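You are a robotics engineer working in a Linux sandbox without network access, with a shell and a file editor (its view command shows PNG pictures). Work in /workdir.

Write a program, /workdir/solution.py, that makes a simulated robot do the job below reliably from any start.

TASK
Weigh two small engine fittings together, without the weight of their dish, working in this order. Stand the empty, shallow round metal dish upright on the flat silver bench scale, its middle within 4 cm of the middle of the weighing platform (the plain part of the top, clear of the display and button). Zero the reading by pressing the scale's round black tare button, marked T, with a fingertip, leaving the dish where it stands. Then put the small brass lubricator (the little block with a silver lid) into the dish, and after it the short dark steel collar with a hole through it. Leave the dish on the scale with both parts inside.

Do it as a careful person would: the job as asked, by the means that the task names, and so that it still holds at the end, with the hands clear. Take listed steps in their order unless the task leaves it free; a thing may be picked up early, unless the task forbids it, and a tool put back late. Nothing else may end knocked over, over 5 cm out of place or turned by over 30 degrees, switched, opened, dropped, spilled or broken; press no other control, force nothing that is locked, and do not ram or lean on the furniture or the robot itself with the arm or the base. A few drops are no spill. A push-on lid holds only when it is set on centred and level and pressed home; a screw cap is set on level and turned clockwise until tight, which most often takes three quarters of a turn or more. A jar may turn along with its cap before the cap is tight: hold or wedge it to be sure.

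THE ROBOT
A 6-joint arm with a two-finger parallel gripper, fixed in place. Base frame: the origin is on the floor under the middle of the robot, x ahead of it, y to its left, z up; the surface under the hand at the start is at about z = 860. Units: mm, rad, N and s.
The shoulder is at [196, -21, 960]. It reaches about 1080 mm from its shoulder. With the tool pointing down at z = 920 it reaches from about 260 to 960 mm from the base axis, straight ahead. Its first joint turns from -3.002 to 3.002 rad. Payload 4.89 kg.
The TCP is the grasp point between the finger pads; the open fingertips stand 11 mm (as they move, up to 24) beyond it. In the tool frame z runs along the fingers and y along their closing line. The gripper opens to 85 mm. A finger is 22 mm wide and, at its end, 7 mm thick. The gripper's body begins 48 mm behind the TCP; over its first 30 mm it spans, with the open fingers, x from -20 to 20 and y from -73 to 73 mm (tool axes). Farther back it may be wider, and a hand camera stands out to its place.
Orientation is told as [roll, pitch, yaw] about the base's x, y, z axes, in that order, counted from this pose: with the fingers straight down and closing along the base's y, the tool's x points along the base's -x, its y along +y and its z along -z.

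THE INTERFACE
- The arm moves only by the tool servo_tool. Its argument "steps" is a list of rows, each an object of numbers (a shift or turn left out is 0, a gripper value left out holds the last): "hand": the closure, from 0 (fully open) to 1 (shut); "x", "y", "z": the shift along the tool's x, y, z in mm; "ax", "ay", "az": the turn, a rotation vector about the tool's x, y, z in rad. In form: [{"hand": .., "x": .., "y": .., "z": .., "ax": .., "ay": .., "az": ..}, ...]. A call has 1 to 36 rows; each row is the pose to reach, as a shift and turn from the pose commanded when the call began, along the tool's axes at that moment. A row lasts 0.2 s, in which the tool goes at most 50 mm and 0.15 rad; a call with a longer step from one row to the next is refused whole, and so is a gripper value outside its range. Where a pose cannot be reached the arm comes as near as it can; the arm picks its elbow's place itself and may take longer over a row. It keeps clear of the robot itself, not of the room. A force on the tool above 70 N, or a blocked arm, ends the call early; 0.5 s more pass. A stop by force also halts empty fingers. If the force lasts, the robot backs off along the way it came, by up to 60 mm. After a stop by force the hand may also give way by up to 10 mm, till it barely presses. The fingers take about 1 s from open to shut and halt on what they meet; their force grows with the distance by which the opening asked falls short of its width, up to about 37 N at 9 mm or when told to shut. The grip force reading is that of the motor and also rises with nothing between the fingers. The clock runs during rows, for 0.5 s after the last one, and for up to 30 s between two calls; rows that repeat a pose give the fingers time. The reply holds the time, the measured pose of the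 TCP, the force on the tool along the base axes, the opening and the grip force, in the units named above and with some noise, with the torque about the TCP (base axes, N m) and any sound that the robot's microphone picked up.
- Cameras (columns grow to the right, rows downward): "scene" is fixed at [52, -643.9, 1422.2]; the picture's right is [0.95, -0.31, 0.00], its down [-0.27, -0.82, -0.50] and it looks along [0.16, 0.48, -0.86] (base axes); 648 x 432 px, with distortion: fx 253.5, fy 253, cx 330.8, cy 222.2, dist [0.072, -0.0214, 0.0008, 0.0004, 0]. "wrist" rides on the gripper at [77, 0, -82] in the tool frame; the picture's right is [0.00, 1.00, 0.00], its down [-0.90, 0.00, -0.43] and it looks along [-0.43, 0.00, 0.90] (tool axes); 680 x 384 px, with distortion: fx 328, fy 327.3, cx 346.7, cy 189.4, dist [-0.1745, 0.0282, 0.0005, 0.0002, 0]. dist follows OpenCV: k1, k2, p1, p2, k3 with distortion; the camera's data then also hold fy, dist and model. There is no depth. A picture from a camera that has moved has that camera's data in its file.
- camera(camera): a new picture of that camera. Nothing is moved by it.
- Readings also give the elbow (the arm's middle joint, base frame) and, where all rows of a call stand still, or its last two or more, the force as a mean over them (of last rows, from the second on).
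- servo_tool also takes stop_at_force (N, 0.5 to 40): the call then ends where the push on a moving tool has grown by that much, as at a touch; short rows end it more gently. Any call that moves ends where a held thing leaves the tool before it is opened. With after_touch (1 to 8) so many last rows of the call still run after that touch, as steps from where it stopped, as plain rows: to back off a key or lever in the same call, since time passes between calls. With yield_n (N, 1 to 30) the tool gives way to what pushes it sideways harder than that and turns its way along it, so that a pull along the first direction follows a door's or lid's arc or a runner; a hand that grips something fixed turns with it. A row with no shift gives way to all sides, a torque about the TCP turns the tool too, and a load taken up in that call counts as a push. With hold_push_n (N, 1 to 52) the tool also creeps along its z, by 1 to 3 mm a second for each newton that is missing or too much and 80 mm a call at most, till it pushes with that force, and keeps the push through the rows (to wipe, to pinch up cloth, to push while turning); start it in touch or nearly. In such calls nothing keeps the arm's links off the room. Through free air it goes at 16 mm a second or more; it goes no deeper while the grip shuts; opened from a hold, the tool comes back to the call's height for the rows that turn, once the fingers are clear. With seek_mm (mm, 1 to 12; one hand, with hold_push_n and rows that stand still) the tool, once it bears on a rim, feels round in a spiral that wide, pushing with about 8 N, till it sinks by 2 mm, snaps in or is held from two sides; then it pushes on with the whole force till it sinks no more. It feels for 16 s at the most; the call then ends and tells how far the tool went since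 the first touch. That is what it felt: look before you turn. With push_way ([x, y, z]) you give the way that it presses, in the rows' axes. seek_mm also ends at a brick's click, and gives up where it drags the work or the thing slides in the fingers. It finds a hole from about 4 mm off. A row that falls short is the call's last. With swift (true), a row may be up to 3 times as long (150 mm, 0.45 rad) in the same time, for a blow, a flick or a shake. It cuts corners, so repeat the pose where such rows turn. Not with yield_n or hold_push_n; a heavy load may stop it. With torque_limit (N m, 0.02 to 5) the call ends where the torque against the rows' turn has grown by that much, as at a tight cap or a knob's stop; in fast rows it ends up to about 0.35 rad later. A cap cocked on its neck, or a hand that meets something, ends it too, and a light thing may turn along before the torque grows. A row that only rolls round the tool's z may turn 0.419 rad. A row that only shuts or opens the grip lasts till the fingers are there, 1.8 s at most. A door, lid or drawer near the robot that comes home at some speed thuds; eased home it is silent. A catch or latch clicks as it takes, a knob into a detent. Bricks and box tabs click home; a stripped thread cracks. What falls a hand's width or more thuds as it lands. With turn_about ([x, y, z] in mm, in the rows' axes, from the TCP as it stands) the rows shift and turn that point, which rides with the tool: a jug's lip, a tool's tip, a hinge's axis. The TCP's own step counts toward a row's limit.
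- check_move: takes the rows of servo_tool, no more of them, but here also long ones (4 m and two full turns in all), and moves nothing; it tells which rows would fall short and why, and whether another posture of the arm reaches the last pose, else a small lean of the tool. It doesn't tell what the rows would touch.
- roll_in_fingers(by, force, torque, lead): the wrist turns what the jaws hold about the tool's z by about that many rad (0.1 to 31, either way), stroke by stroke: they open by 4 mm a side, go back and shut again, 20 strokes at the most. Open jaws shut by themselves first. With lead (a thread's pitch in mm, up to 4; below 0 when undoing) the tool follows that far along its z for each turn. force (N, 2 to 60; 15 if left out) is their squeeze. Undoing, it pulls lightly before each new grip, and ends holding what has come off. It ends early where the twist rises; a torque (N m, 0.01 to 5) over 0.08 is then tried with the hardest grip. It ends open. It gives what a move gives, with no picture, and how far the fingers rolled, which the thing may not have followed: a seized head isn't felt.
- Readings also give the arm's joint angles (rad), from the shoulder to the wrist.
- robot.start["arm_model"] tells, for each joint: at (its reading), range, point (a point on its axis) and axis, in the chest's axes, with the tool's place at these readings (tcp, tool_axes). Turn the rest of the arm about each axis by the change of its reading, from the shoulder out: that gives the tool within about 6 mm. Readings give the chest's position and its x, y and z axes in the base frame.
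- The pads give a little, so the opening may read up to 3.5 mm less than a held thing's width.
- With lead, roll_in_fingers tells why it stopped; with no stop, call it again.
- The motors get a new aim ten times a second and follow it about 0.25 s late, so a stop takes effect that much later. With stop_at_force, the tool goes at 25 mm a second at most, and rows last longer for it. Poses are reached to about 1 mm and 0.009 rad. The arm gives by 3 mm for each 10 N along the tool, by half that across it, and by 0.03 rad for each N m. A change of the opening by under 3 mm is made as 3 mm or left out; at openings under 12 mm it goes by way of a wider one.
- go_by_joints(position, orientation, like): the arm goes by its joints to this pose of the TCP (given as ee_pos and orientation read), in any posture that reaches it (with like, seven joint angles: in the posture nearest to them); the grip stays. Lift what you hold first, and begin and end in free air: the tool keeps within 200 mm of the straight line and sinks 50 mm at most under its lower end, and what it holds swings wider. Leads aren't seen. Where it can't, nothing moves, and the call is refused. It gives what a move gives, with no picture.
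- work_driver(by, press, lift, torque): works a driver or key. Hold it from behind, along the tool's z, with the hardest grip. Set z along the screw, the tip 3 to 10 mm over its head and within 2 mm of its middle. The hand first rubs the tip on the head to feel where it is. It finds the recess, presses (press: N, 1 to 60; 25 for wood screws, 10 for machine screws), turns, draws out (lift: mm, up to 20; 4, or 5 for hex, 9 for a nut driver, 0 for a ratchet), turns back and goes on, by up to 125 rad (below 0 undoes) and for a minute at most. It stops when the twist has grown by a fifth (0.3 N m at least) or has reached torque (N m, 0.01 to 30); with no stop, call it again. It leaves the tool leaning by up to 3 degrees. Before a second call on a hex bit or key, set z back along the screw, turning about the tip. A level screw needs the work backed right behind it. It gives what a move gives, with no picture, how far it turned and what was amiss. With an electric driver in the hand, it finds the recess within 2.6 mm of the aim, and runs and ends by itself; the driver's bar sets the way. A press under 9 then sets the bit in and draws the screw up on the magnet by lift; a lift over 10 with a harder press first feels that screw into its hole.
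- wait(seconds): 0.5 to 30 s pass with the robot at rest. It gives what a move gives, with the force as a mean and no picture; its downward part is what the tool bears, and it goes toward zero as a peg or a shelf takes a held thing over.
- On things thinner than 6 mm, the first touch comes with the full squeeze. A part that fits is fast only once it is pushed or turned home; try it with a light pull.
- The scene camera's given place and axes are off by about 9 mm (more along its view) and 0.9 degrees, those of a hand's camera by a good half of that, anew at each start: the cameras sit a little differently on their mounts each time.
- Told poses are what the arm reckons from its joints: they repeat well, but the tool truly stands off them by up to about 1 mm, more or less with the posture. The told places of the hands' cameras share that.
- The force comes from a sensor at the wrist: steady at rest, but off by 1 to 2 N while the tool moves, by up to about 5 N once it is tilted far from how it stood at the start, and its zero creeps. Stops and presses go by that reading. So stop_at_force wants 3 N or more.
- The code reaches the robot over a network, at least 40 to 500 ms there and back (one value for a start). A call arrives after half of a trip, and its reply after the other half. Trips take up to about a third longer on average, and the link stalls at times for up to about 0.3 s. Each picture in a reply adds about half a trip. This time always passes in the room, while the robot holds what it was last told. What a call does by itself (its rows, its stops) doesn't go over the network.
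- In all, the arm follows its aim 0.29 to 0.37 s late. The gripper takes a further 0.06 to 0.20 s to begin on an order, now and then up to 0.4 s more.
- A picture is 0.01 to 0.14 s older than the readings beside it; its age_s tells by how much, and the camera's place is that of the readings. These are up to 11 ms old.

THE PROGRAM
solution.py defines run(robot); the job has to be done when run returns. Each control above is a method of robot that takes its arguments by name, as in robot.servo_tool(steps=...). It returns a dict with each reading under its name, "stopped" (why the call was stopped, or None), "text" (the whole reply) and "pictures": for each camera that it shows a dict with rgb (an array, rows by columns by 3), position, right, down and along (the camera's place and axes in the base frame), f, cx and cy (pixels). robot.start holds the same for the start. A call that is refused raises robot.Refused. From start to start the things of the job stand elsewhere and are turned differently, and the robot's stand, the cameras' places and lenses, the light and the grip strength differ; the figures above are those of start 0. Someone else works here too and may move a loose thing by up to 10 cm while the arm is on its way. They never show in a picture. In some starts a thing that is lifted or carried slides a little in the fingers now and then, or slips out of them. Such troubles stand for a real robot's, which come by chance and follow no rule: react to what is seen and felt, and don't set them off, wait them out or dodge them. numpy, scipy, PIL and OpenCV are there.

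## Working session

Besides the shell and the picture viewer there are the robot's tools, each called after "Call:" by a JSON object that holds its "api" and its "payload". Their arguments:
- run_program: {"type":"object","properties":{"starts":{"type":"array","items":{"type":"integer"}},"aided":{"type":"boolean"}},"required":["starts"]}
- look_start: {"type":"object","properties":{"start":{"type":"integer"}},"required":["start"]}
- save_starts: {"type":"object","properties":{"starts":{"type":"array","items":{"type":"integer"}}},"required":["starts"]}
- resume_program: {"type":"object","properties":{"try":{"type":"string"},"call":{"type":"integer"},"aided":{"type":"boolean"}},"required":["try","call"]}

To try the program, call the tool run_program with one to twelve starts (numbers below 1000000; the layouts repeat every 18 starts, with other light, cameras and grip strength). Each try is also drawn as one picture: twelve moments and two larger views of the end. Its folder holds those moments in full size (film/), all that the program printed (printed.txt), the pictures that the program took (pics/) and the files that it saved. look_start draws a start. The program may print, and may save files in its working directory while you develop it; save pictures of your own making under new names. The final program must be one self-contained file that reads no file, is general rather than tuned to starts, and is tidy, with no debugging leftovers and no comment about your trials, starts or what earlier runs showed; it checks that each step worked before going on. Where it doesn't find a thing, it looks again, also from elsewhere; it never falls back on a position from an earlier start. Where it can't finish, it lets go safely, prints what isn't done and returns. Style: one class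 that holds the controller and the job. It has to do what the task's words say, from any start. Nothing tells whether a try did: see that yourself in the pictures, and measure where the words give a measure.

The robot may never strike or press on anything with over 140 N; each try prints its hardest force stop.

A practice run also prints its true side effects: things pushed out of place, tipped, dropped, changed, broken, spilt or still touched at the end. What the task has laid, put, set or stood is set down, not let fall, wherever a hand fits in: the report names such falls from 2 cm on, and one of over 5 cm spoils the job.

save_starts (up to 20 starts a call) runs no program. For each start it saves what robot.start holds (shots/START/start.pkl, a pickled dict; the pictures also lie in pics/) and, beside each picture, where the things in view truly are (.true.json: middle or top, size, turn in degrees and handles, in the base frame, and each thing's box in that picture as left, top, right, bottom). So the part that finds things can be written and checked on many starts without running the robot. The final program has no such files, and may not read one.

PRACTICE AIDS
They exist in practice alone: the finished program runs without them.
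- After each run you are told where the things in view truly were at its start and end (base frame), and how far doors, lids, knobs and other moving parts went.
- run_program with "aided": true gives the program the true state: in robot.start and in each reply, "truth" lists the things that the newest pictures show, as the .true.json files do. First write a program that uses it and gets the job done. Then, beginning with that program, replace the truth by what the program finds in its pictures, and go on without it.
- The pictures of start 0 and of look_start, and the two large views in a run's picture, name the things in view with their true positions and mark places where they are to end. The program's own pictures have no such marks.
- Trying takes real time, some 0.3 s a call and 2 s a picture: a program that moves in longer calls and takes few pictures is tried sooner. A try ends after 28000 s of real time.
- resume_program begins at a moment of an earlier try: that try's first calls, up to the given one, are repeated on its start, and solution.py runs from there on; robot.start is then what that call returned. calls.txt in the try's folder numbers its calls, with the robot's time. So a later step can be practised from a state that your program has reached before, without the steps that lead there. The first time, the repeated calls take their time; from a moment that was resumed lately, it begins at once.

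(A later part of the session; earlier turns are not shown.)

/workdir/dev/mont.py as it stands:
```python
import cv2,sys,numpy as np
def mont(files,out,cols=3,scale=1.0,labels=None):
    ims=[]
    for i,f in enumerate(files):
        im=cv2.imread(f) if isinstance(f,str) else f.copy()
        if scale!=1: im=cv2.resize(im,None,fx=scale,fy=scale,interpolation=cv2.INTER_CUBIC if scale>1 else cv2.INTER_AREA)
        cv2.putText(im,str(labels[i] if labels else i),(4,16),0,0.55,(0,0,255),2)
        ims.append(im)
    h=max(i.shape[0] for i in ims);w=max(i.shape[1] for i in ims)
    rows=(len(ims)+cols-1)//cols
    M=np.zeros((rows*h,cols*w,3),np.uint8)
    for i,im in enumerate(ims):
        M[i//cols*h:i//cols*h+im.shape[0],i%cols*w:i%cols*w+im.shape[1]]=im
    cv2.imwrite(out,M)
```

View /workdir/dev/sc0.png

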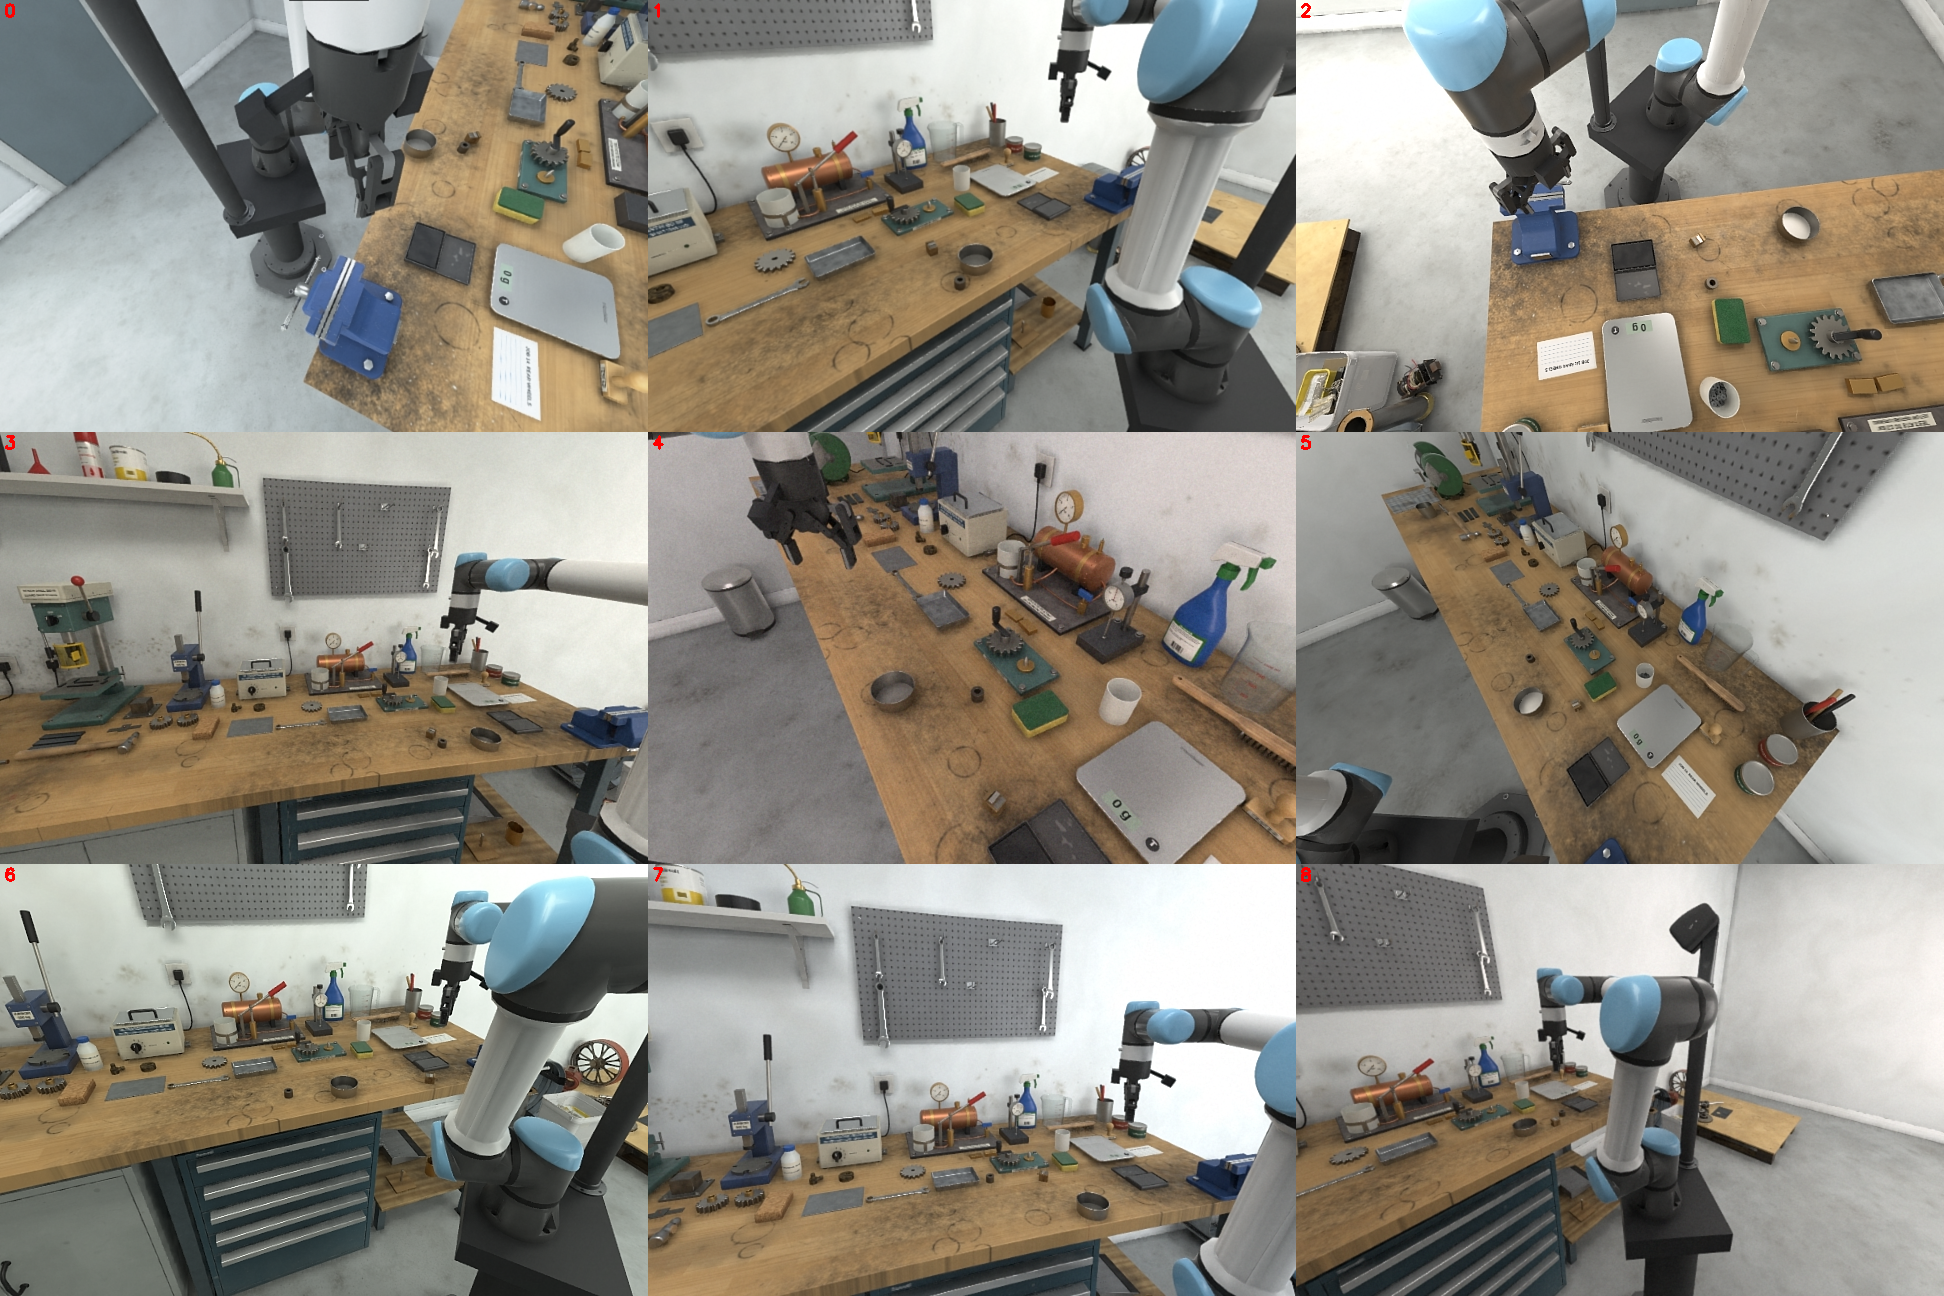

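View /workdir/dev/sc1.png

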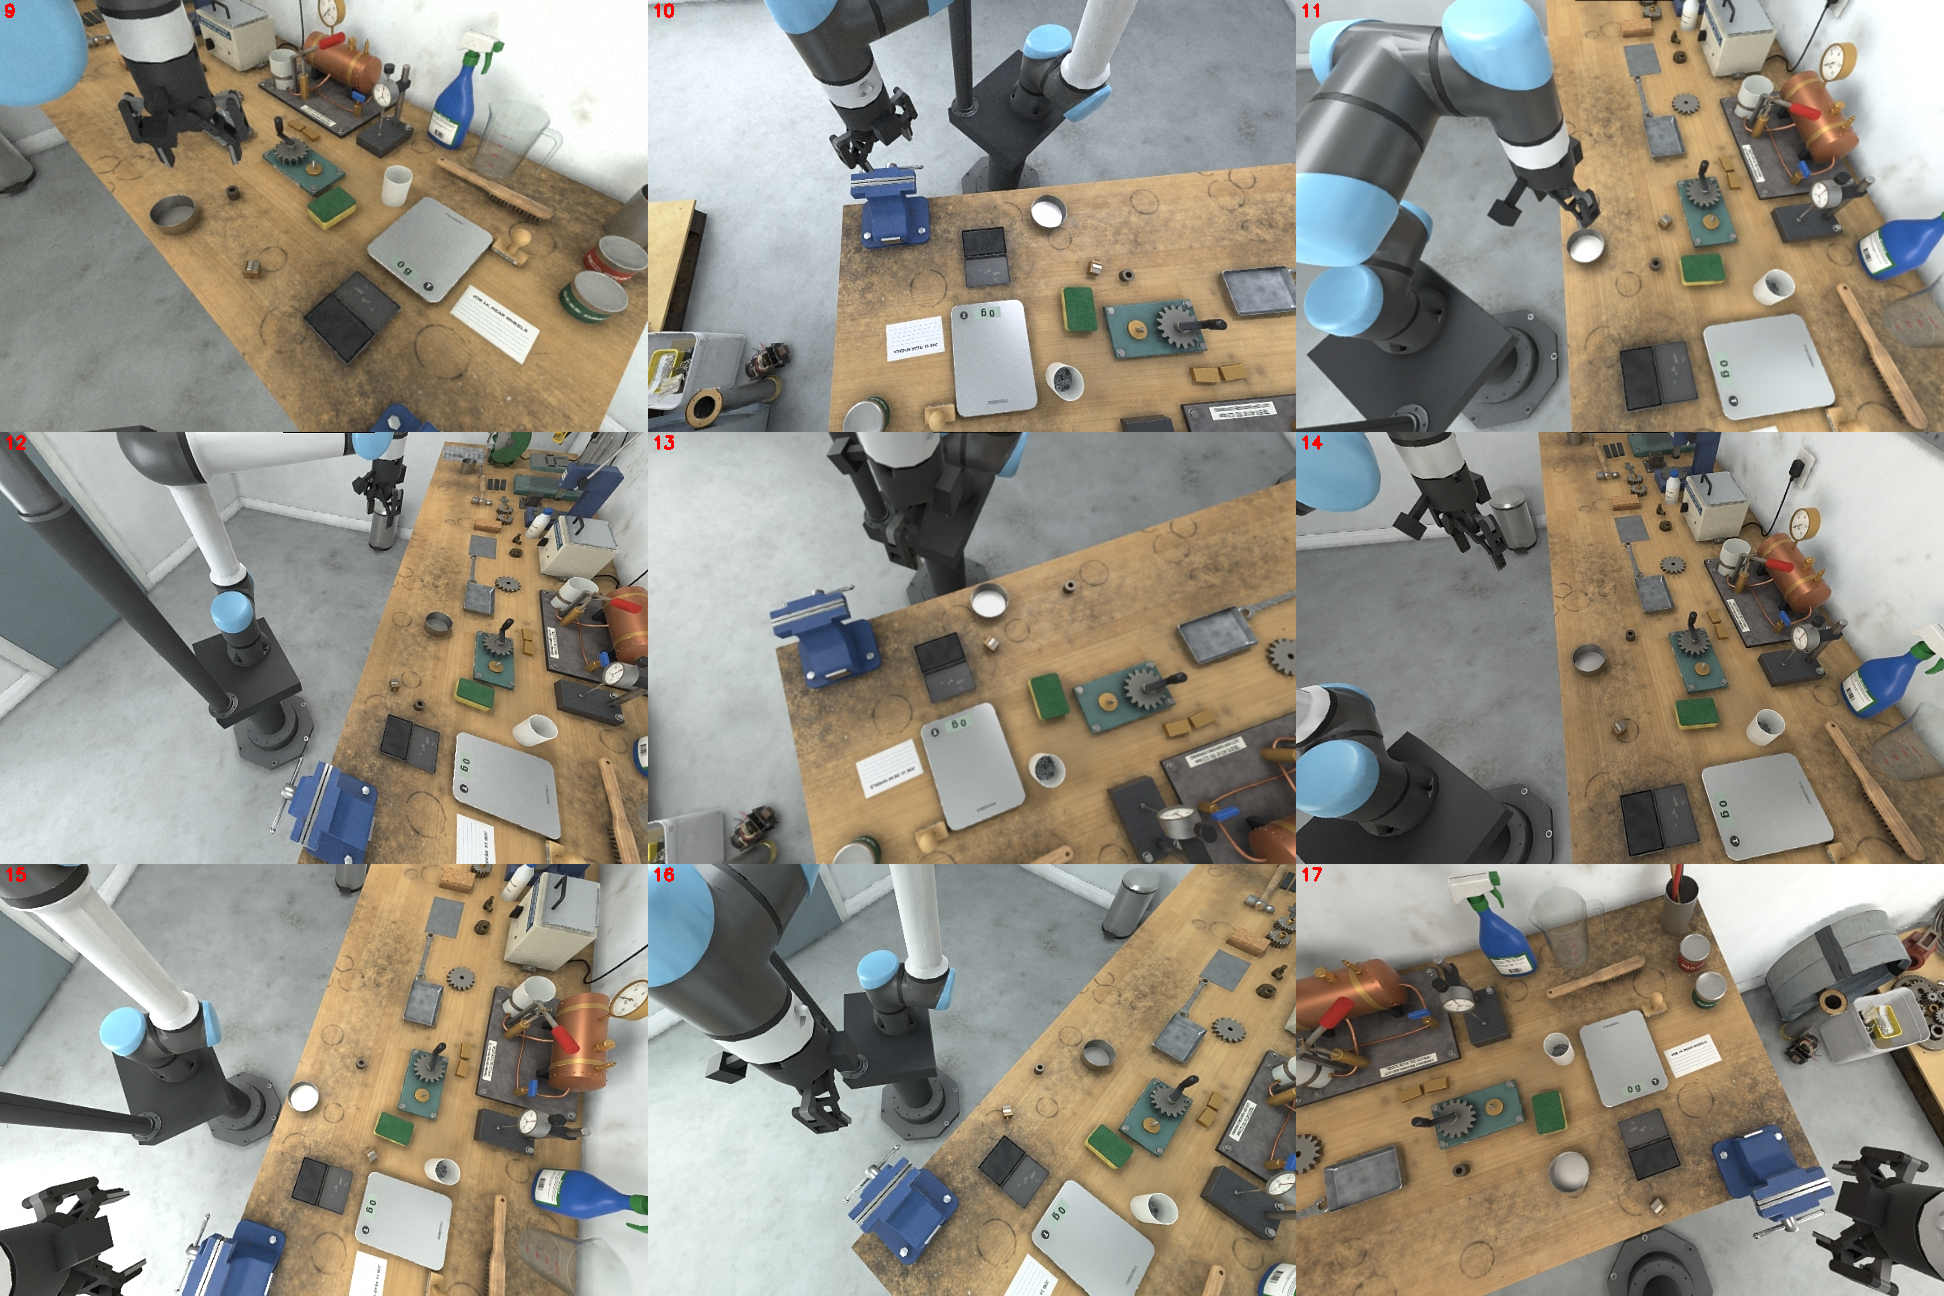

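View /workdir/dev/wr0.png

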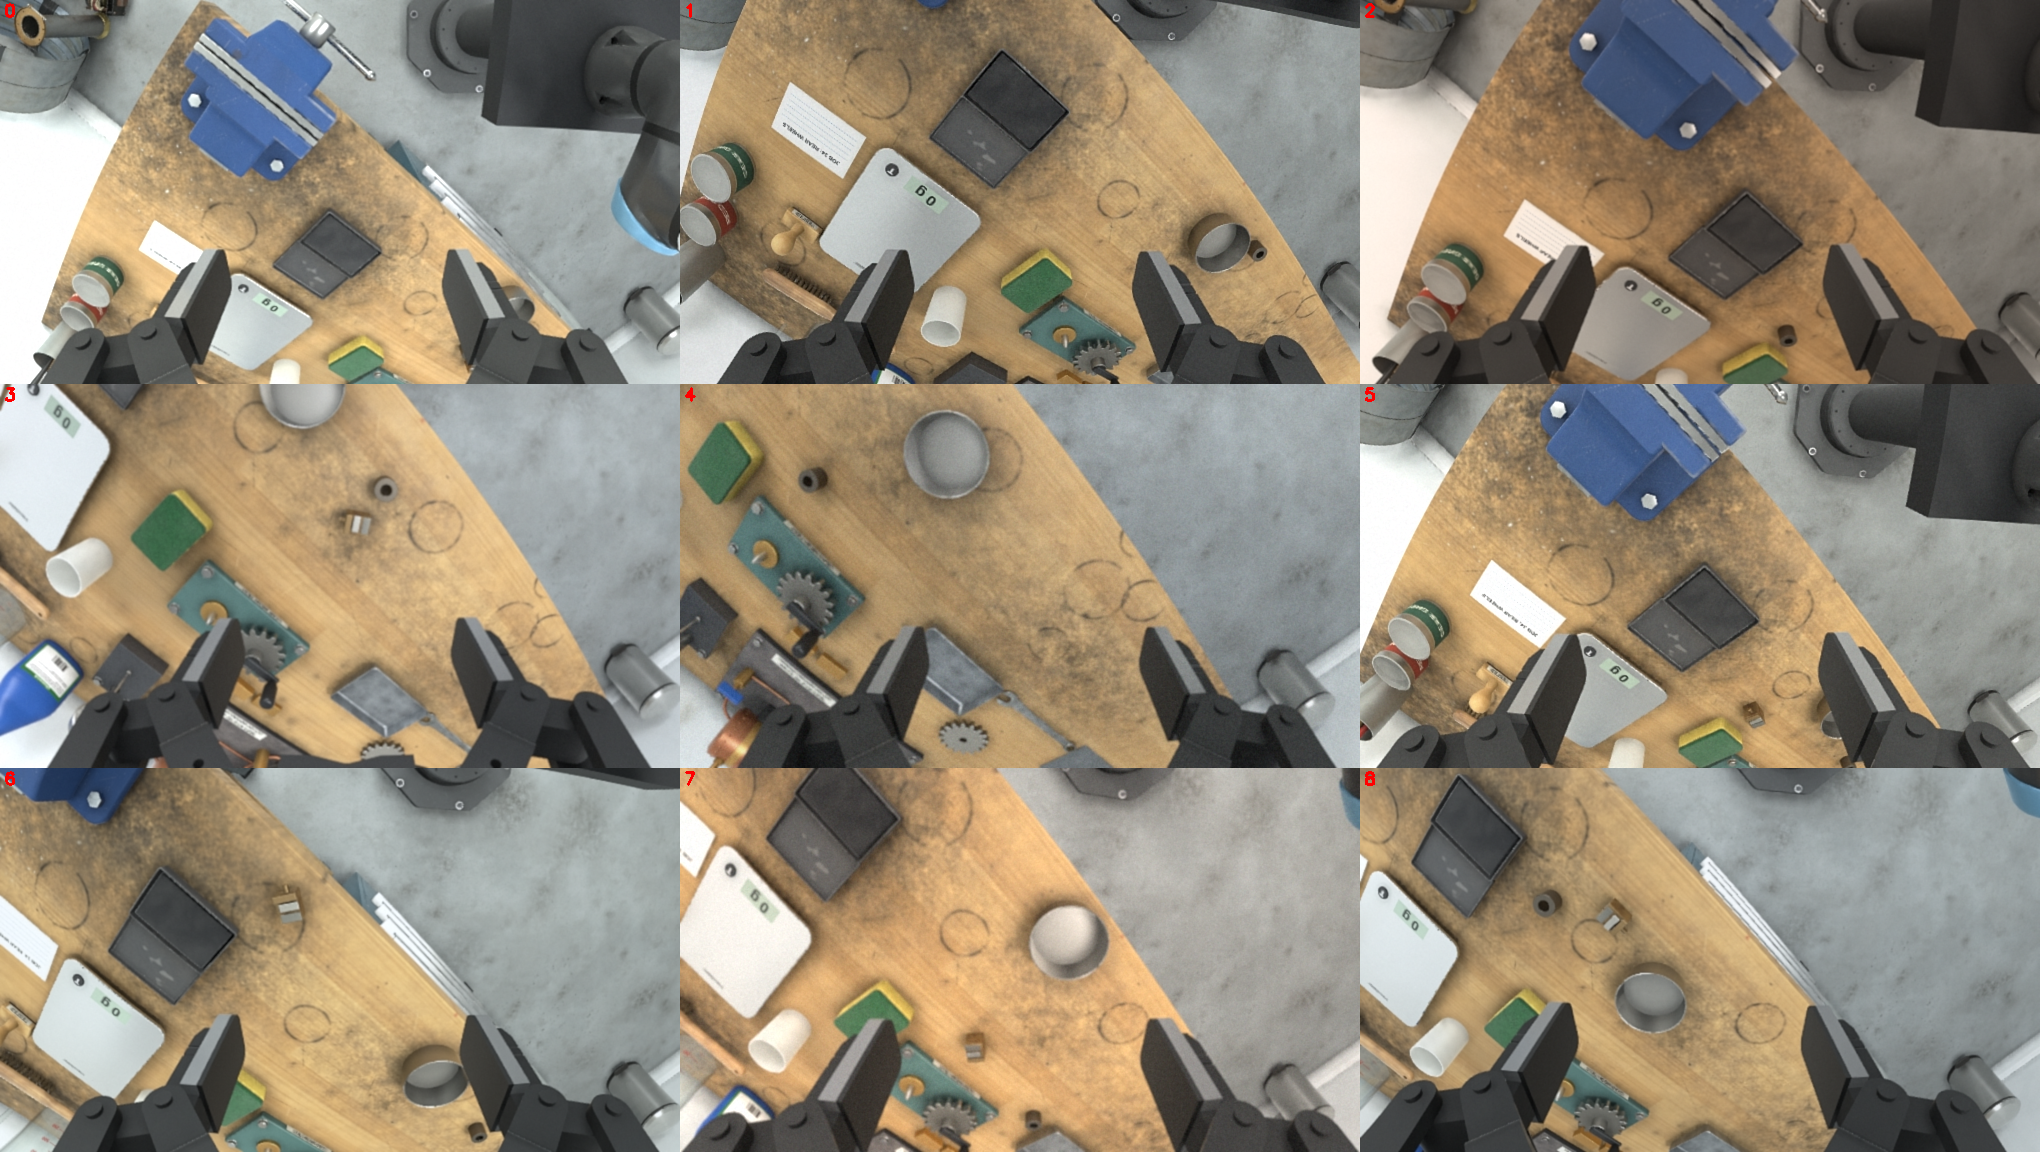

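```bash
cd /workdir; cat > dev/base.py <<'E'
import pickle, time
import numpy as np
from scipy.spatial.transform import Rotation as Rot
R0=np.diag([-1.,1,-1])
def toolR(rpy): return Rot.from_euler('xyz',rpy).as_matrix()@R0
def down(yaw,pitch=0): return Rot.from_euler('xyz',[0,pitch,yaw]).as_matrix()@R0
class B:
    def __init__(s,robot):
        s.r=robot; s.last=robot.start; s.log=[]; s.truth={}; s.note(robot.start)
    def note(s,r):
        s.last=r
        for t in r.get('truth',[]) or []:
            s.truth[t['name']]=t
        return r
    @property
    def p(s): return np.array(s.last['ee_pos'])
    @property
    def R(s): return toolR(s.last['orientation'])
    def rows(s,p,R=None,hand=None,step=45,turn=0.14):
        R=s.R if R is None else R
        d=s.R.T@(np.array(p,float)-s.p); w=Rot.from_matrix(s.R.T@R).as_rotvec()
        n=int(max(1,np.ceil(np.linalg.norm(d)/step),np.ceil(np.linalg.norm(w)/turn)))
        out=[]
        for i in range(1,n+1):
            row=dict(zip(('x','y','z','ax','ay','az'),map(float,np.r_[d,w]*i/n)))
            if hand is not None: row['hand']=hand
            out.append(row)
        return out
    def move(s,p,R=None,hand=None,step=45,hold=1,**kw):
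        rows=s.rows(p,R,hand,step); rows+= [rows[-1]]*hold
        r=s.note(s.r.servo_tool(steps=rows,**kw))
        print('move',np.round(p,1),'->',r['ee_pos'],r['orientation'],'F',r['contact_force'],'w',r['grip_width'],r['grip_force'],'t',r['time_s'],r['stopped'],list(r['pictures']))
        return r
    def pic(s,tag,cam='wrist'):
        r=s.note(s.r.camera(camera=cam))
        s.log.append(dict(tag=tag,pic=r['pictures'][cam],reply={k:v for k,v in r.items() if k!='pictures'},truth=dict(s.truth)))
        return r
    def save(s): pickle.dump(s.log,open('log.pkl','wb'))
E
cat dev/base.py > solution.py; cat >> solution.py <<'E'
def run(robot):
    b=B(robot)
    print(robot.start.keys(), type(robot.start.get('truth')))
    for az in (-65,-45,-25,-5):
        a=np.radians(az)
        r=b.move([560*np.cos(a),560*np.sin(a),1150],down(a))
        b.pic('survey')
    print(r['text'])
    print(b.last['text'])
    for name in ('weighing dish','brass lubricator','dark spacer collar'):
        c=np.array(b.truth[name]['centre'])
        a=np.arctan2(c[1],c[0])
        for h,da in ((980,0),(940,1.2),(940,-1.2)):
            R=down(a+da)
            b.move([c[0],c[1],h]-R[:,0]*(-10),R); b.pic(name)
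        b.move(b.p+[0,0,100])
    c=np.array(b.truth['bench scale pan']['top']); a=np.arctan2(c[1],c[0])
    b.move([c[0],c[1],1030],down(a)); b.pic('scale')
    c=np.array(b.truth['bench scale tare button']['centre'])
    b.move([c[0],c[1],950],down(a),hand=1); b.pic('button')
    b.pic('scene','scene')
    b.save()
E
```

```text
(no output)
```

Call:
{"api": "run_program", "payload": {"starts": [2], "aided": true}}

```text
start 2: the program crashed; ended at 3 s after 2 calls; force stops 0; side effects: none; picture: runs/003_start2/film.png
truly, at the start (base frame, mm): weighing dish middle [568.0, -159.0, 878.0], turned -177.0 degrees; bench scale pan top [481.0, -683.0, 878.0], turned -134.0 degrees; bench scale tare button middle [368.0, -650.0, 879.0], slid to -0.0 (shut 0.0, open 2.0); brass lubricator middle [395.0, -348.0, 875.0], turned -22.0 degrees; dark spacer collar middle [482.0, -421.0, 871.0], turned -63.0 degrees; vice jaw middle [41.0, -551.0, 930.0], slid to 0.0 (shut 0.0, open 80.0); vice screw bar middle [-13.0, -499.0, 906.0], turned to 0.0 degrees (shut 0.0, open 200.0); ink pad middle [316.0, -510.0, 868.0], turned -134.0 degrees; job card middle [314.0, -758.0, 861.0], turned -131.0 degrees; bench scale middle [468.0, -670.0, 869.0], turned -134.0 degrees
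truly, at the end (base frame, mm): weighing dish middle [568.0, -159.0, 878.0], turned -177.0 degrees; bench scale pan top [481.0, -683.0, 878.0], turned -134.0 degrees; bench scale tare button middle [368.0, -650.0, 879.0], slid to -0.0 (shut 0.0, open 2.0); brass lubricator middle [395.0, -348.0, 875.0], turned -22.0 degrees; dark spacer collar middle [482.0, -421.0, 871.0], turned -63.0 degrees; ink pad middle [316.0, -510.0, 868.0], turned -134.0 degrees; vice jaw middle [41.0, -551.0, 930.0], slid to 0.0 (shut 0.0, open 80.0); vice screw bar middle [-13.0, -499.0, 906.0], turned to 0.0 degrees (shut 0.0, open 200.0); job card middle [314.0, -758.0, 861.0], turned -131.0 degrees; bench scale middle [468.0, -670.0, 869.0], turned -134.0 degrees; sponge middle [559.0, -467.0, 876.0]
truly, parts that move: bench scale tare button slides from 0 (shut) to 2 (open) mm: -0 at the start, -0 to -0 on the way, -0 at the end; vice jaw slides from 0 (shut) to 80 (open) mm: 0 at the start, 0 to 0 on the way, 0 at the end; vice screw bar turns from 0 (shut) to 200 (open) degrees: 0 at the start, 0 to 0 on the way, 0 at the end
dict_keys(['stopped', 'text', 'time_s', 'ee_pos', 'orientation', 'contact_force', 'moment', 'grip_width', 'grip_force', 'joint angles', 'elbow', 'chest position', 'chest axes', 'truth', 'pictures', 'arm_model']) <class 'list'>
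move [ 236.7 -507.5 1150. ] -> [236.8, -506.9, 1149.8] [-0.005, 0.004, -1.138] F [-0.3, -1.2, 1.1] w 85.1 0.0 t 2.7 None []
Traceback (most recent call last):
  File "solution.py", line 44, in run
    r=b.move([560*np.cos(a),560*np.sin(a),1150],down(a))
  File "solution.py", line 30, in move
    rows=s.rows(p,R,hand,step); rows+= [rows[-1]]*hold
  File "solution.py", line 21, in rows
    d=s.R.T@(np.array(p,float)-s.p); w=Rot.from_matrix(s.R.T@R).as_rotvec()
      ^^^
  File "solution.py", line 18, in R
    def R(s): return toolR(s.last['orientation'])
                           ~~~~~~^^^^^^^^^^^^^^^
KeyError: 'orientation'
```

```bash
cd /workdir; python3 - <<'E'
s=open('dev/base.py').read()
s=s.replace("        s.last=r\n","        if 'ee_pos' in r: s.last=r\n")
open('dev/base.py','w').write(s)
t=open('solution.py').read()
t=s+t[t.index('def run(robot)'):]
t=t.replace("b.pic('survey')","r=b.pic('survey')")
open('solution.py','w').write(t)
E
```

```text
(no output)
```

Call:
{"api": "run_program", "payload": {"starts": [2], "aided": true}}

```text
start 2: the program ran to its end; ended at 48 s after 34 calls; force stops 0; side effects: none; picture: runs/004_start2/film.png
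truly, at the start (base frame, mm): weighing dish middle [568.0, -159.0, 878.0], turned -177.0 degrees; bench scale pan top [481.0, -683.0, 878.0], turned -134.0 degrees; bench scale tare button middle [368.0, -650.0, 879.0], slid to -0.0 (shut 0.0, open 2.0); brass lubricator middle [395.0, -348.0, 875.0], turned -22.0 degrees; dark spacer collar middle [482.0, -421.0, 871.0], turned -63.0 degrees; vice jaw middle [41.0, -551.0, 930.0], slid to 0.0 (shut 0.0, open 80.0); vice screw bar middle [-13.0, -499.0, 906.0], turned to 0.0 degrees (shut 0.0, open 200.0); ink pad middle [316.0, -510.0, 868.0], turned -134.0 degrees; job card middle [314.0, -758.0, 861.0], turned -131.0 degrees; bench scale middle [468.0, -670.0, 869.0], turned -134.0 degrees
truly, at the end (base frame, mm): weighing dish middle [568.0, -159.0, 878.0], turned -177.0 degrees; bench scale pan top [481.0, -683.0, 878.0], turned -134.0 degrees; bench scale tare button middle [368.0, -650.0, 879.0], slid to -0.0 (shut 0.0, open 2.0); brass lubricator middle [395.0, -348.0, 875.0], turned -22.0 degrees; dark spacer collar middle [482.0, -421.0, 871.0], turned -63.0 degrees; bench scale middle [468.0, -670.0, 869.0], turned -134.0 degrees; job card middle [314.0, -758.0, 861.0], turned -131.0 degrees; ink pad middle [316.0, -510.0, 868.0], turned -134.0 degrees; rubber stamp middle [456.0, -826.0, 899.0], turned -134.0 degrees; pot of small nuts middle [608.0, -611.0, 898.0], turned -134.0 degrees; grease tin lid middle [352.0, -920.0, 913.0], turned -114.0 degrees; sponge middle [559.0, -467.0, 876.0]; grease tin middle [352.0, -920.0, 888.0], turned -114.0 degrees; vice jaw middle [41.0, -551.0, 930.0], slid to 0.0 (shut 0.0, open 80.0); vice screw bar middle [-13.0, -499.0, 906.0], turned to 0.0 degrees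 (shut 0.0, open 200.0)
truly, parts that move: bench scale tare button slides from 0 (shut) to 2 (open) mm: -0 at the start, -0 to -0 on the way, -0 at the end; vice jaw slides from 0 (shut) to 80 (open) mm: 0 at the start, 0 to 0 on the way, 0 at the end; vice screw bar turns from 0 (shut) to 200 (open) degrees: 0 at the start, 0 to 0 on the way, 0 at the end; mesh rig crank turns from 0 (shut) to 360 (open) degrees: 0 at the start, 0 to 0 on the way, 0 at the end; gauge lifting knob slides from 0 (shut) to 24 (open) mm: -0 at the start, -0 to -0 on the way, -0 at the end
[ 396. -396. 1150.] -> [395.9, -395.8, 1150.8] [0.005, -0.009, -0.785] F [-0.9, -1.0, 0.3] w 85.1 0.1 t 4.7 None []
move [ 507.5 -236.7 1150. ] -> [507.7, -236.1, 1149.7] [0.003, 0.007, -0.433] F [-0.9, -0.8, 1.6] w 85.1 0.0 t 6.8 None []
move [ 557.9  -48.8 1150. ] -> [557.4, -49.3, 1149.8] [-0.003, -0.005, -0.087] F [-0.2, -0.3, 0.0] w 85.1 0.0 t 8.8 None []
taken
time_s: 8.8
ee_pos: [557.4, -49.3, 1149.8]
orientation: [-0.003, -0.005, -0.087]
contact_force: [-0.2, -0.3, 0.0]
moment: [0.05, -0.02, 0.01]
grip_width: 85.1
grip_force: 0.0
joint angles: [-0.37, -0.028, 0.0, 1.583, 1.562, 1.573, -0.281]
elbow: [51.2, 11.0, 1385.0]
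joints allow a turn about the tool's z of: [3.316, -2.618]
chest position: [0.1, 0.0, 960.1]
chest axes: [[1.0, 0.0001, 0.0], [-0.0001, 1.0, 0.0], [0.0, 0.0, 1.0]]
move [ 558.4 -156.3  980. ] -> [557.6, -156.3, 979.8] [0.0, 0.002, -0.274] F [0.6, -0.8, 0.7] w 85.1 0.1 t 10.8 None []
move [ 562. -167.  940.] -> [562.0, -167.2, 940.5] [0.006, 0.004, 0.93] F [-0.7, -0.7, 1.6] w 85.1 0.0 t 13.7 None []
move [ 567. -149.  940.] -> [566.7, -148.8, 939.6] [0.003, 0.0, -1.471] F [-0.2, -1.5, 0.8] w 85.1 0.0 t 18.3 None []
move [ 566.7 -148.8 1039.6] -> [566.8, -148.9, 1040.2] [0.003, 0.0, -1.471] F [-0.3, -0.8, -0.1] w 85.1 0.1 t 19.9 None []
move [ 387.5 -341.4  980. ] -> [386.1, -340.6, 978.8] [0.004, -0.002, -0.729] F [-0.2, -0.6, 0.7] w 85.1 0.1 t 22.2 None []
move [ 386.1 -352.6  940. ] -> [386.6, -352.7, 940.9] [0.0, 0.002, 0.478] F [-1.0, -1.2, 0.8] w 85.1 0.1 t 25.0 None []
move [ 398.4 -338.6  940. ] -> [398.2, -338.8, 939.5] [0.002, 0.0, -1.918] F [-1.0, -0.6, 1.0] w 85.1 0.0 t 29.6 None []
move [ 398.2 -338.8 1039.5] -> [398.3, -338.4, 1039.7] [0.002, 0.0, -1.917] F [-0.2, -0.3, 0.2] w 85.1 0.1 t 31.3 None []
move [ 474.5 -414.4  980. ] -> [474.4, -415.1, 979.9] [-0.004, 0.002, -0.721] F [-1.4, -0.6, 1.3] w 85.1 0.0 t 34.0 None []
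move [ 473.1 -425.6  940. ] -> [473.2, -425.3, 939.9] [-0.002, -0.003, 0.483] F [-1.1, -0.2, 0.8] w 85.1 0.1 t 36.9 None []
move [ 485.4 -411.6  940. ] -> [485.4, -411.4, 939.7] [0.0, -0.003, -1.918] F [-0.1, -1.0, 0.9] w 85.1 0.0 t 41.5 None []
move [ 485.4 -411.4 1039.7] -> [485.7, -411.4, 1040.0] [0.002, -0.003, -1.916] F [-1.1, -0.8, 0.2] w 85.1 0.0 t 43.2 None []
move [ 481. -683. 1030.] -> [479.7, -682.9, 1028.4] [0.0, 0.005, -0.962] F [-0.8, -0.7, 0.7] w 85.1 0.0 t 45.5 None []
move [ 368. -650.  950.] -> [368.3, -650.0, 950.7] [0.005, -0.004, -0.96] F [-0.2, -1.0, 1.3] w 0.0 33.8 t 47.4 None []
```

```bash
cd /workdir; ls runs/004_start2 runs/004_start2/pics; cd dev; python3 -c "
from mont import *
import pickle
L=pickle.load(open('../runs/004_start2/log.pkl','rb'))
ims=[l['pic']['rgb'][:,:,::-1] for l in L]
mont(ims[:4]+ims[13:15],'a.png',cols=3)
mont(ims[4:13],'b.png',cols=3)
print({k:v for k,v in L[0]['pic'].items() if k!='rgb'}, L[0]['reply'])
"
```

```text
runs/004_start2:
calls.txt
film
film.png
log.pkl
pics
printed.txt
solution.py

runs/004_start2/pics:
000_scene.json
000_scene.png
000_wrist.json
000_wrist.png
002_wrist.json
002_wrist.png
004_wrist.json
004_wrist.png
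007_wrist.json
007_wrist.png
009_wrist.json
009_wrist.png
011_wrist.json
011_wrist.png
014_wrist.json
014_wrist.png
016_wrist.json
016_wrist.png
020_wrist.json
020_wrist.png
023_wrist.json
023_wrist.png
025_wrist.json
025_wrist.png
029_wrist.json
029_wrist.png
032_wrist.json
032_wrist.png
034_wrist.json
034_wrist.png
038_wrist.json
038_wrist.png
040_wrist.json
040_wrist.png
041_scene.json
041_scene.png
{'position': array([ 203.9, -438.4, 1230.6]), 'right': array([ 0.9079,  0.4192, -0.0038]), 'down': array([ 0.3805, -0.8202,  0.4271]), 'along': array([ 0.1759, -0.3892, -0.9041]), 'f': 328.0, 'cx': 346.7, 'cy': 189.4, 'fy': 327.3, 'dist': array([-0.1745,  0.0282,  0.0005,  0.0002,  0.    ]), 'model': 'radial', 'age_s': 0.056} {'stopped': None, 'text': 'taken', 'taken': '', 'truth': [{'name': 'weighing dish', 'centre': [568.0, -159.0, 878.0], 'size': [90.0, 88.0, 35.0], 'yaw': -177.0, 'tilt': 0, 'foot_top_z': [860.0, 895.0]}, {'name': 'bench scale pan', 'top': [481.0, -683.0, 878.0], 'size': [146.0, 140.0], 'yaw': -134.0}, {'name': 'bench scale tare button', 'centre': [368.0, -650.0, 879.0], 'handles': [[368.0, -650.0, 881.0]], 'moves': 'slides', 'axis': [0.0, 0.0, -1.0], 'now': -0.0, 'shut_open': [0.0, 2.0]}, {'name': 'brass lubricator', 'centre': [395.0, -348.0, 875.0], 'size': [24.0, 38.0, 30.0], 'yaw': -22.0, 'tilt': 0, 'foot_top_z': [860.0, 890.0]}, {'name': 'dark spacer collar', 'centre': [482.0, -421.0, 871.0], 'size': [28.0, 28.0, 23.0], 'yaw': -63.0, 'tilt': 0, 'foot_top_z': [860.0, 883.0]}, {'name': 'ink pad', 'centre': [316.0, -510.0, 868.0], 'size': [110.0, 144.0, 16.0], 'yaw': -134.0, 'tilt': 0, 'foot_top_z': [860.0, 876.0]}, {'name': 'vice jaw', 'centre': [41.0, -551.0, 930.0], 'moves': 'slides', 'axis': [-0.72, 0.69, 0.0], 'now': 0.0, 'shut_open': [0.0, 80.0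]}, {'name': 'vice screw bar', 'centre': [-13.0, -499.0, 906.0], 'handles': [[-14.0, -497.0, 906.0]], 'moves': 'turns', 'axis': [-0.72, 0.69, 0.0], 'pivot': [-1.0, -510.0, 906.0], 'now': 0.0, 'shut_open': [0.0, 200.0]}, {'name': 'job card', 'centre': [314.0, -758.0, 861.0], 'size': [127.0, 76.0, 2.0], 'yaw': -131.0, 'tilt': 0, 'foot_top_z': [860.0, 862.0]}, {'name': 'bench scale', 'centre': [468.0, -670.0, 869.0], 'size': [170.0, 220.0, 18.0], 'yaw': -134.0, 'tilt': 0, 'foot_top_z': [860.0, 878.0]}, {'name': 'sponge', 'centre': [559.0, -467.0, 876.0], 'corners': [[611.0, -481.0, 863.0], [553.0, -414.0, 863.0], [507.0, -453.0, 863.0], [566.0, -521.0, 877.0]], 'top_z': 892.0}]}
```

View /workdir/dev/a.png

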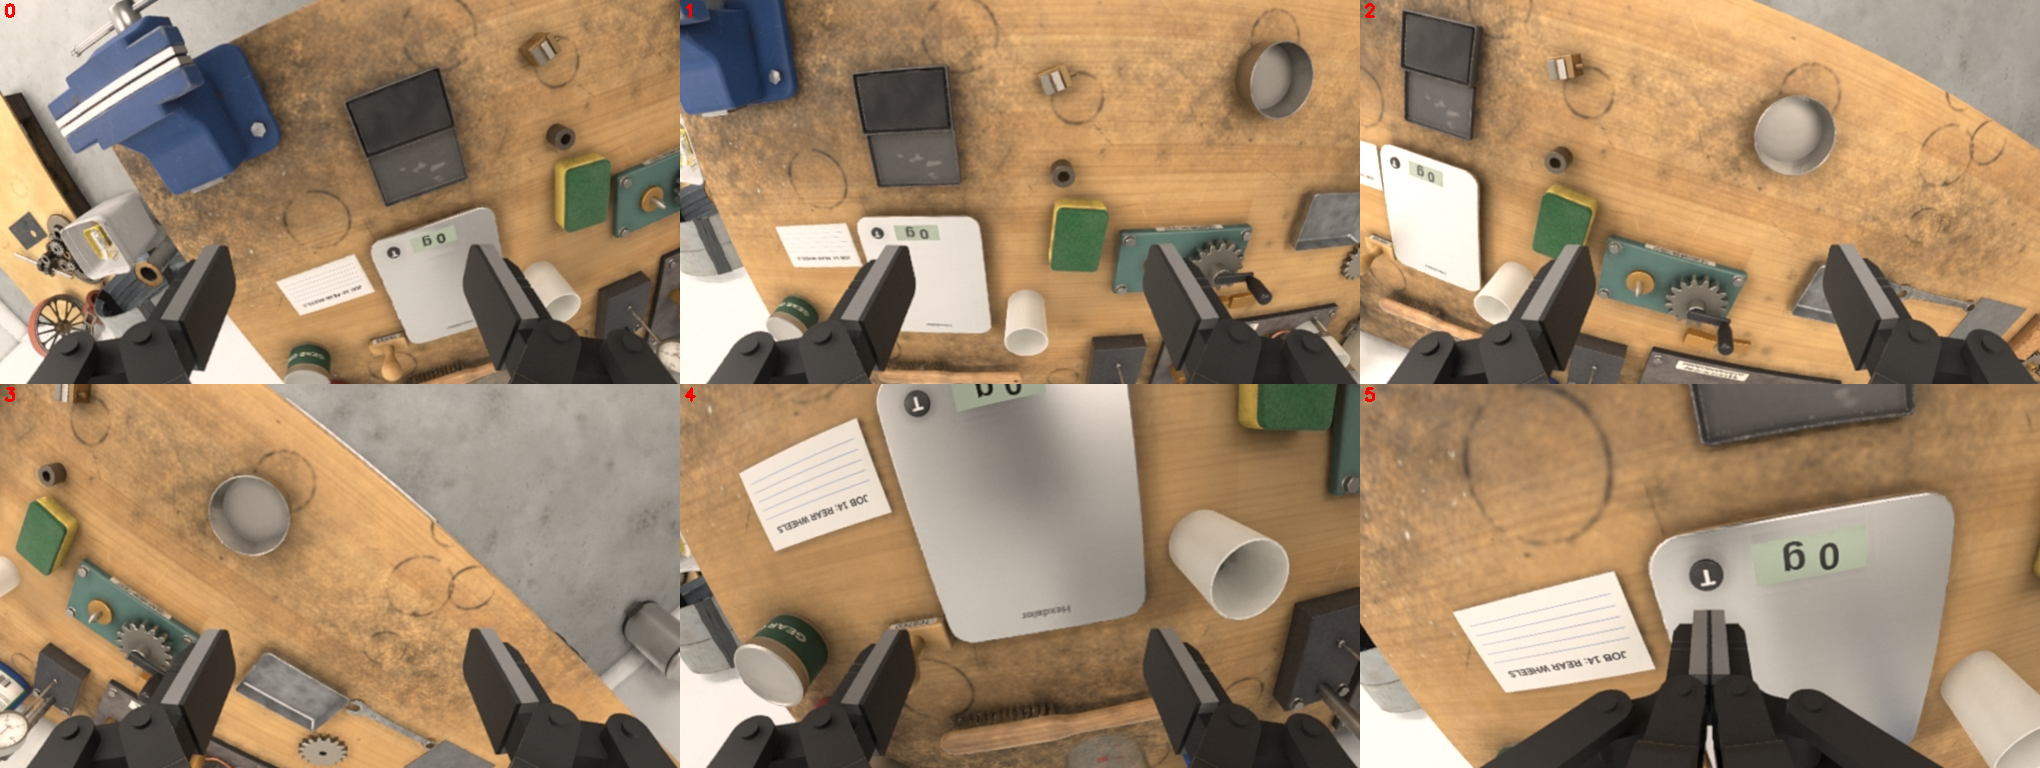

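View /workdir/dev/b.png

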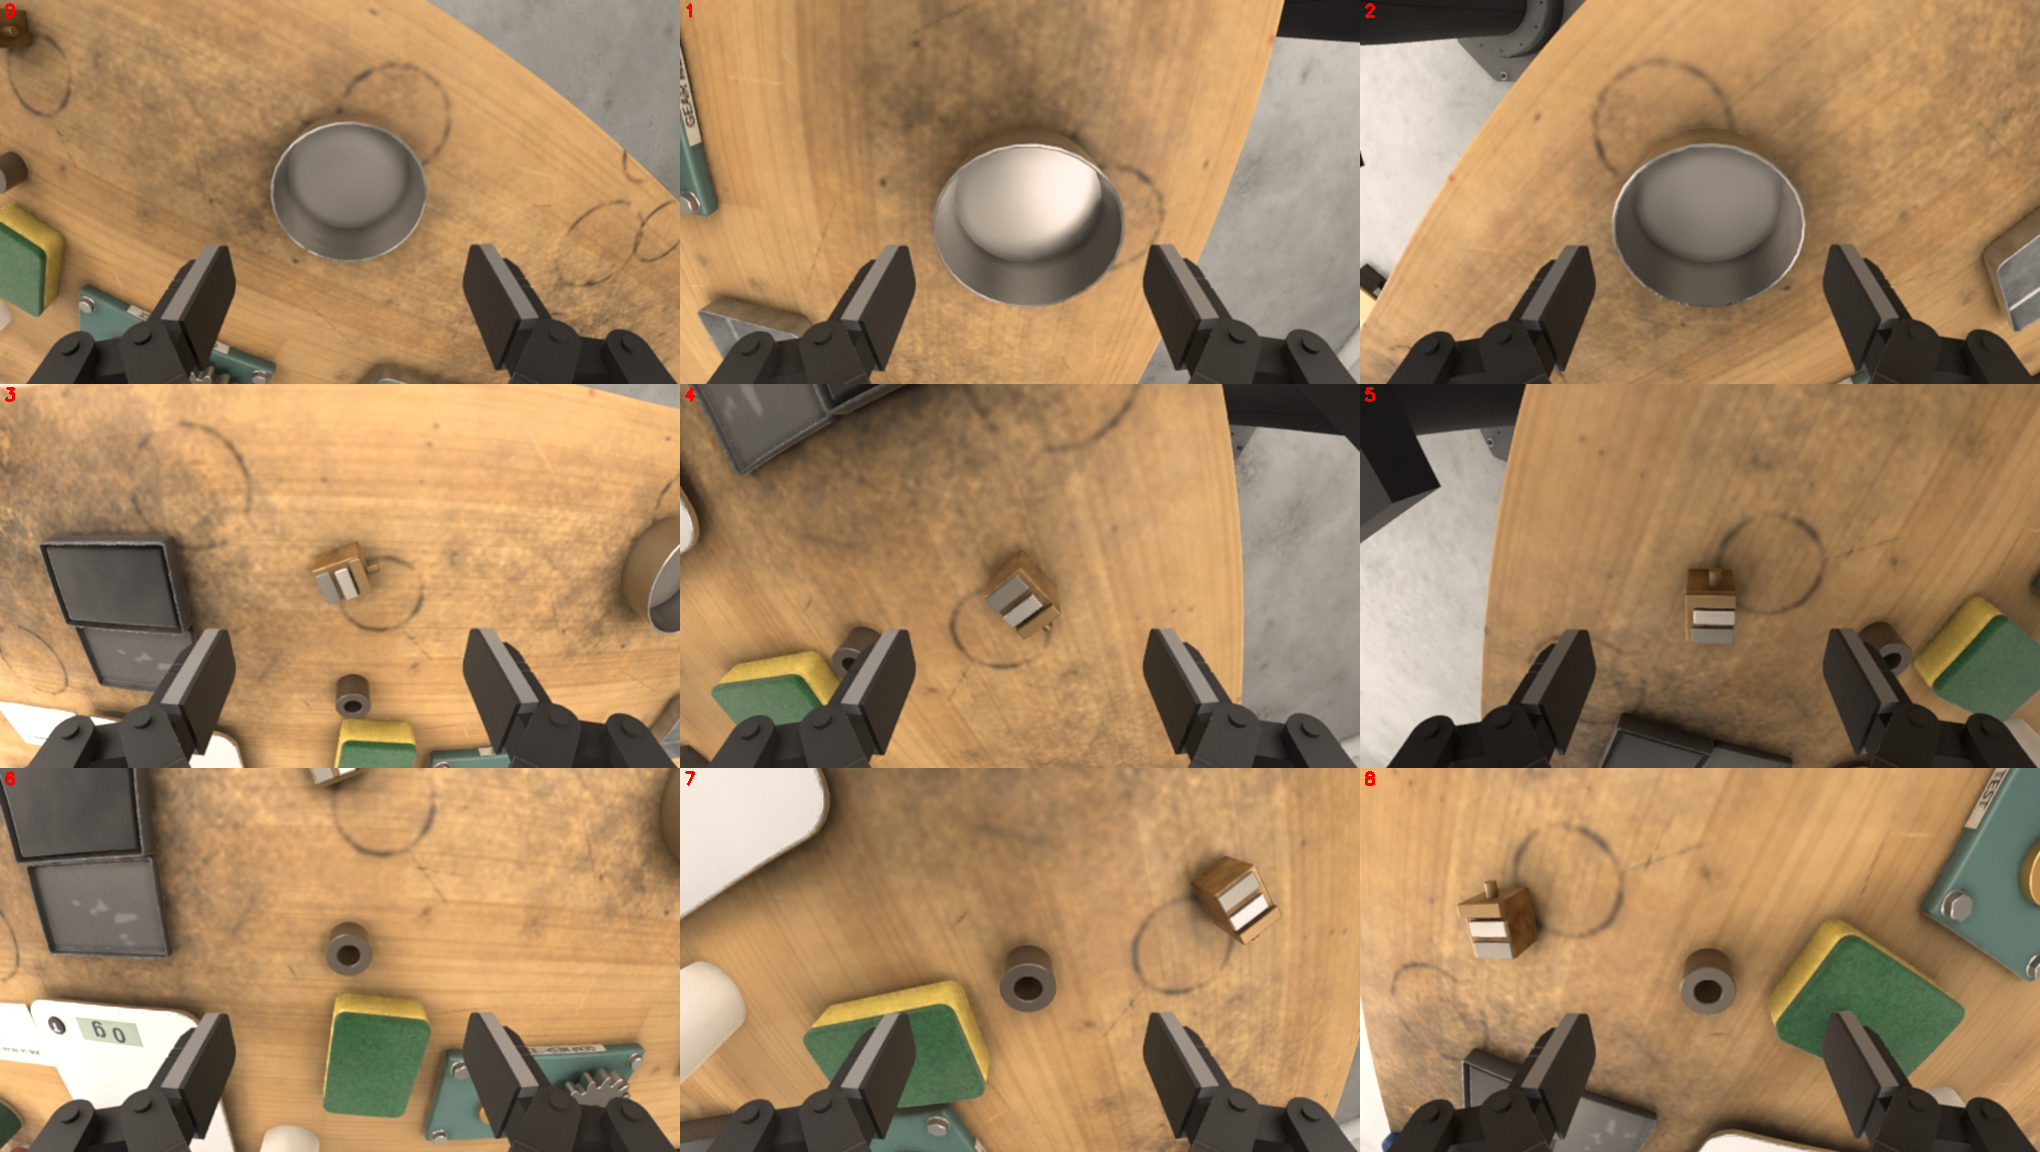

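```bash
cd /workdir/dev; cat > cam.py <<'E'
import numpy as np, cv2
class View:
    def __init__(s,p):
        s.rgb=p['rgb']; s.pos=np.array(p['position'],float)
        R=np.array([p['right'],p['down'],p['along']],float).T
        u,_,vt=np.linalg.svd(R); s.R=u@vt
        s.K=np.array([[p['f'],0,p['cx']],[0,p['fy'],p['cy']],[0,0,1]]); s.dist=np.array(p['dist'],float)
    def proj(s,P):
        c=(np.asarray(P,float)-s.pos)@s.R
        z=np.maximum(c[...,2],1e-3)
        x=c[...,0]/z;y=c[...,1]/z;r2=x*x+y*y
        k1,k2,p1,p2,k3=s.dist
        g=1+k1*r2+k2*r2*r2+k3*r2**3
        xd=x*g+2*p1*x*y+p2*(r2+2*x*x); yd=y*g+p1*(r2+2*y*y)+2*p2*x*y
        return np.stack([s.K[0,0]*xd+s.K[0,2],s.K[1,1]*yd+s.K[1,2]],-1)
    def ortho(s,c,z,half,res=0.5,yaw=0):
        g=np.arange(-half,half+1e-6,res)
        X,Y=np.meshgrid(g,-g)
        ca,sa=np.cos(yaw),np.sin(yaw)
        P=np.stack([c[0]+ca*X-sa*Y,c[1]+sa*X+ca*Y,np.full_like(X,z)],-1)
        uv=s.proj(P).astype(np.float32)
        return cv2.remap(s.rgb,uv[...,0],uv[...,1],cv2.INTER_CUBIC)
E
python3 -c "
from mont import *
from cam import *
import pickle
L=pickle.load(open('../runs/004_start2/log.pkl','rb'))
ims=[]
for i in (7,8,9,11,12,1):
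    v=View(L[i]['pic']); u=v.proj([395,-348,875]).astype(int)
    ims.append(cv2.resize(v.rgb[max(0,u[1]-60):u[1]+60,max(0,u[0]-60):u[0]+60,::-1],None,fx=3,fy=3,interpolation=cv2.INTER_CUBIC)[:321,:321])
for i in (7,8,9,11,12,1):
    v=View(L[i]['pic']); ims.append(v.ortho([395,-348],888,40,0.25,np.radians(-22))[:,:,::-1])
mont(ims,'a.png',cols=6)
"; cat ../runs/004_start2/calls.txt | head -20
```

```text
1 2.7 s servo_tool
2 2.8 s camera
3 4.7 s servo_tool
4 4.8 s camera
5 6.8 s servo_tool
6 6.8 s camera
7 8.8 s servo_tool
8 8.8 s camera
9 10.8 s servo_tool
10 10.9 s camera
11 13.7 s servo_tool
12 13.7 s camera
13 18.3 s servo_tool
14 18.4 s camera
15 19.9 s servo_tool
16 22.2 s servo_tool
17 22.2 s camera
18 25.0 s servo_tool
19 25.1 s camera
20 29.6 s servo_tool
```

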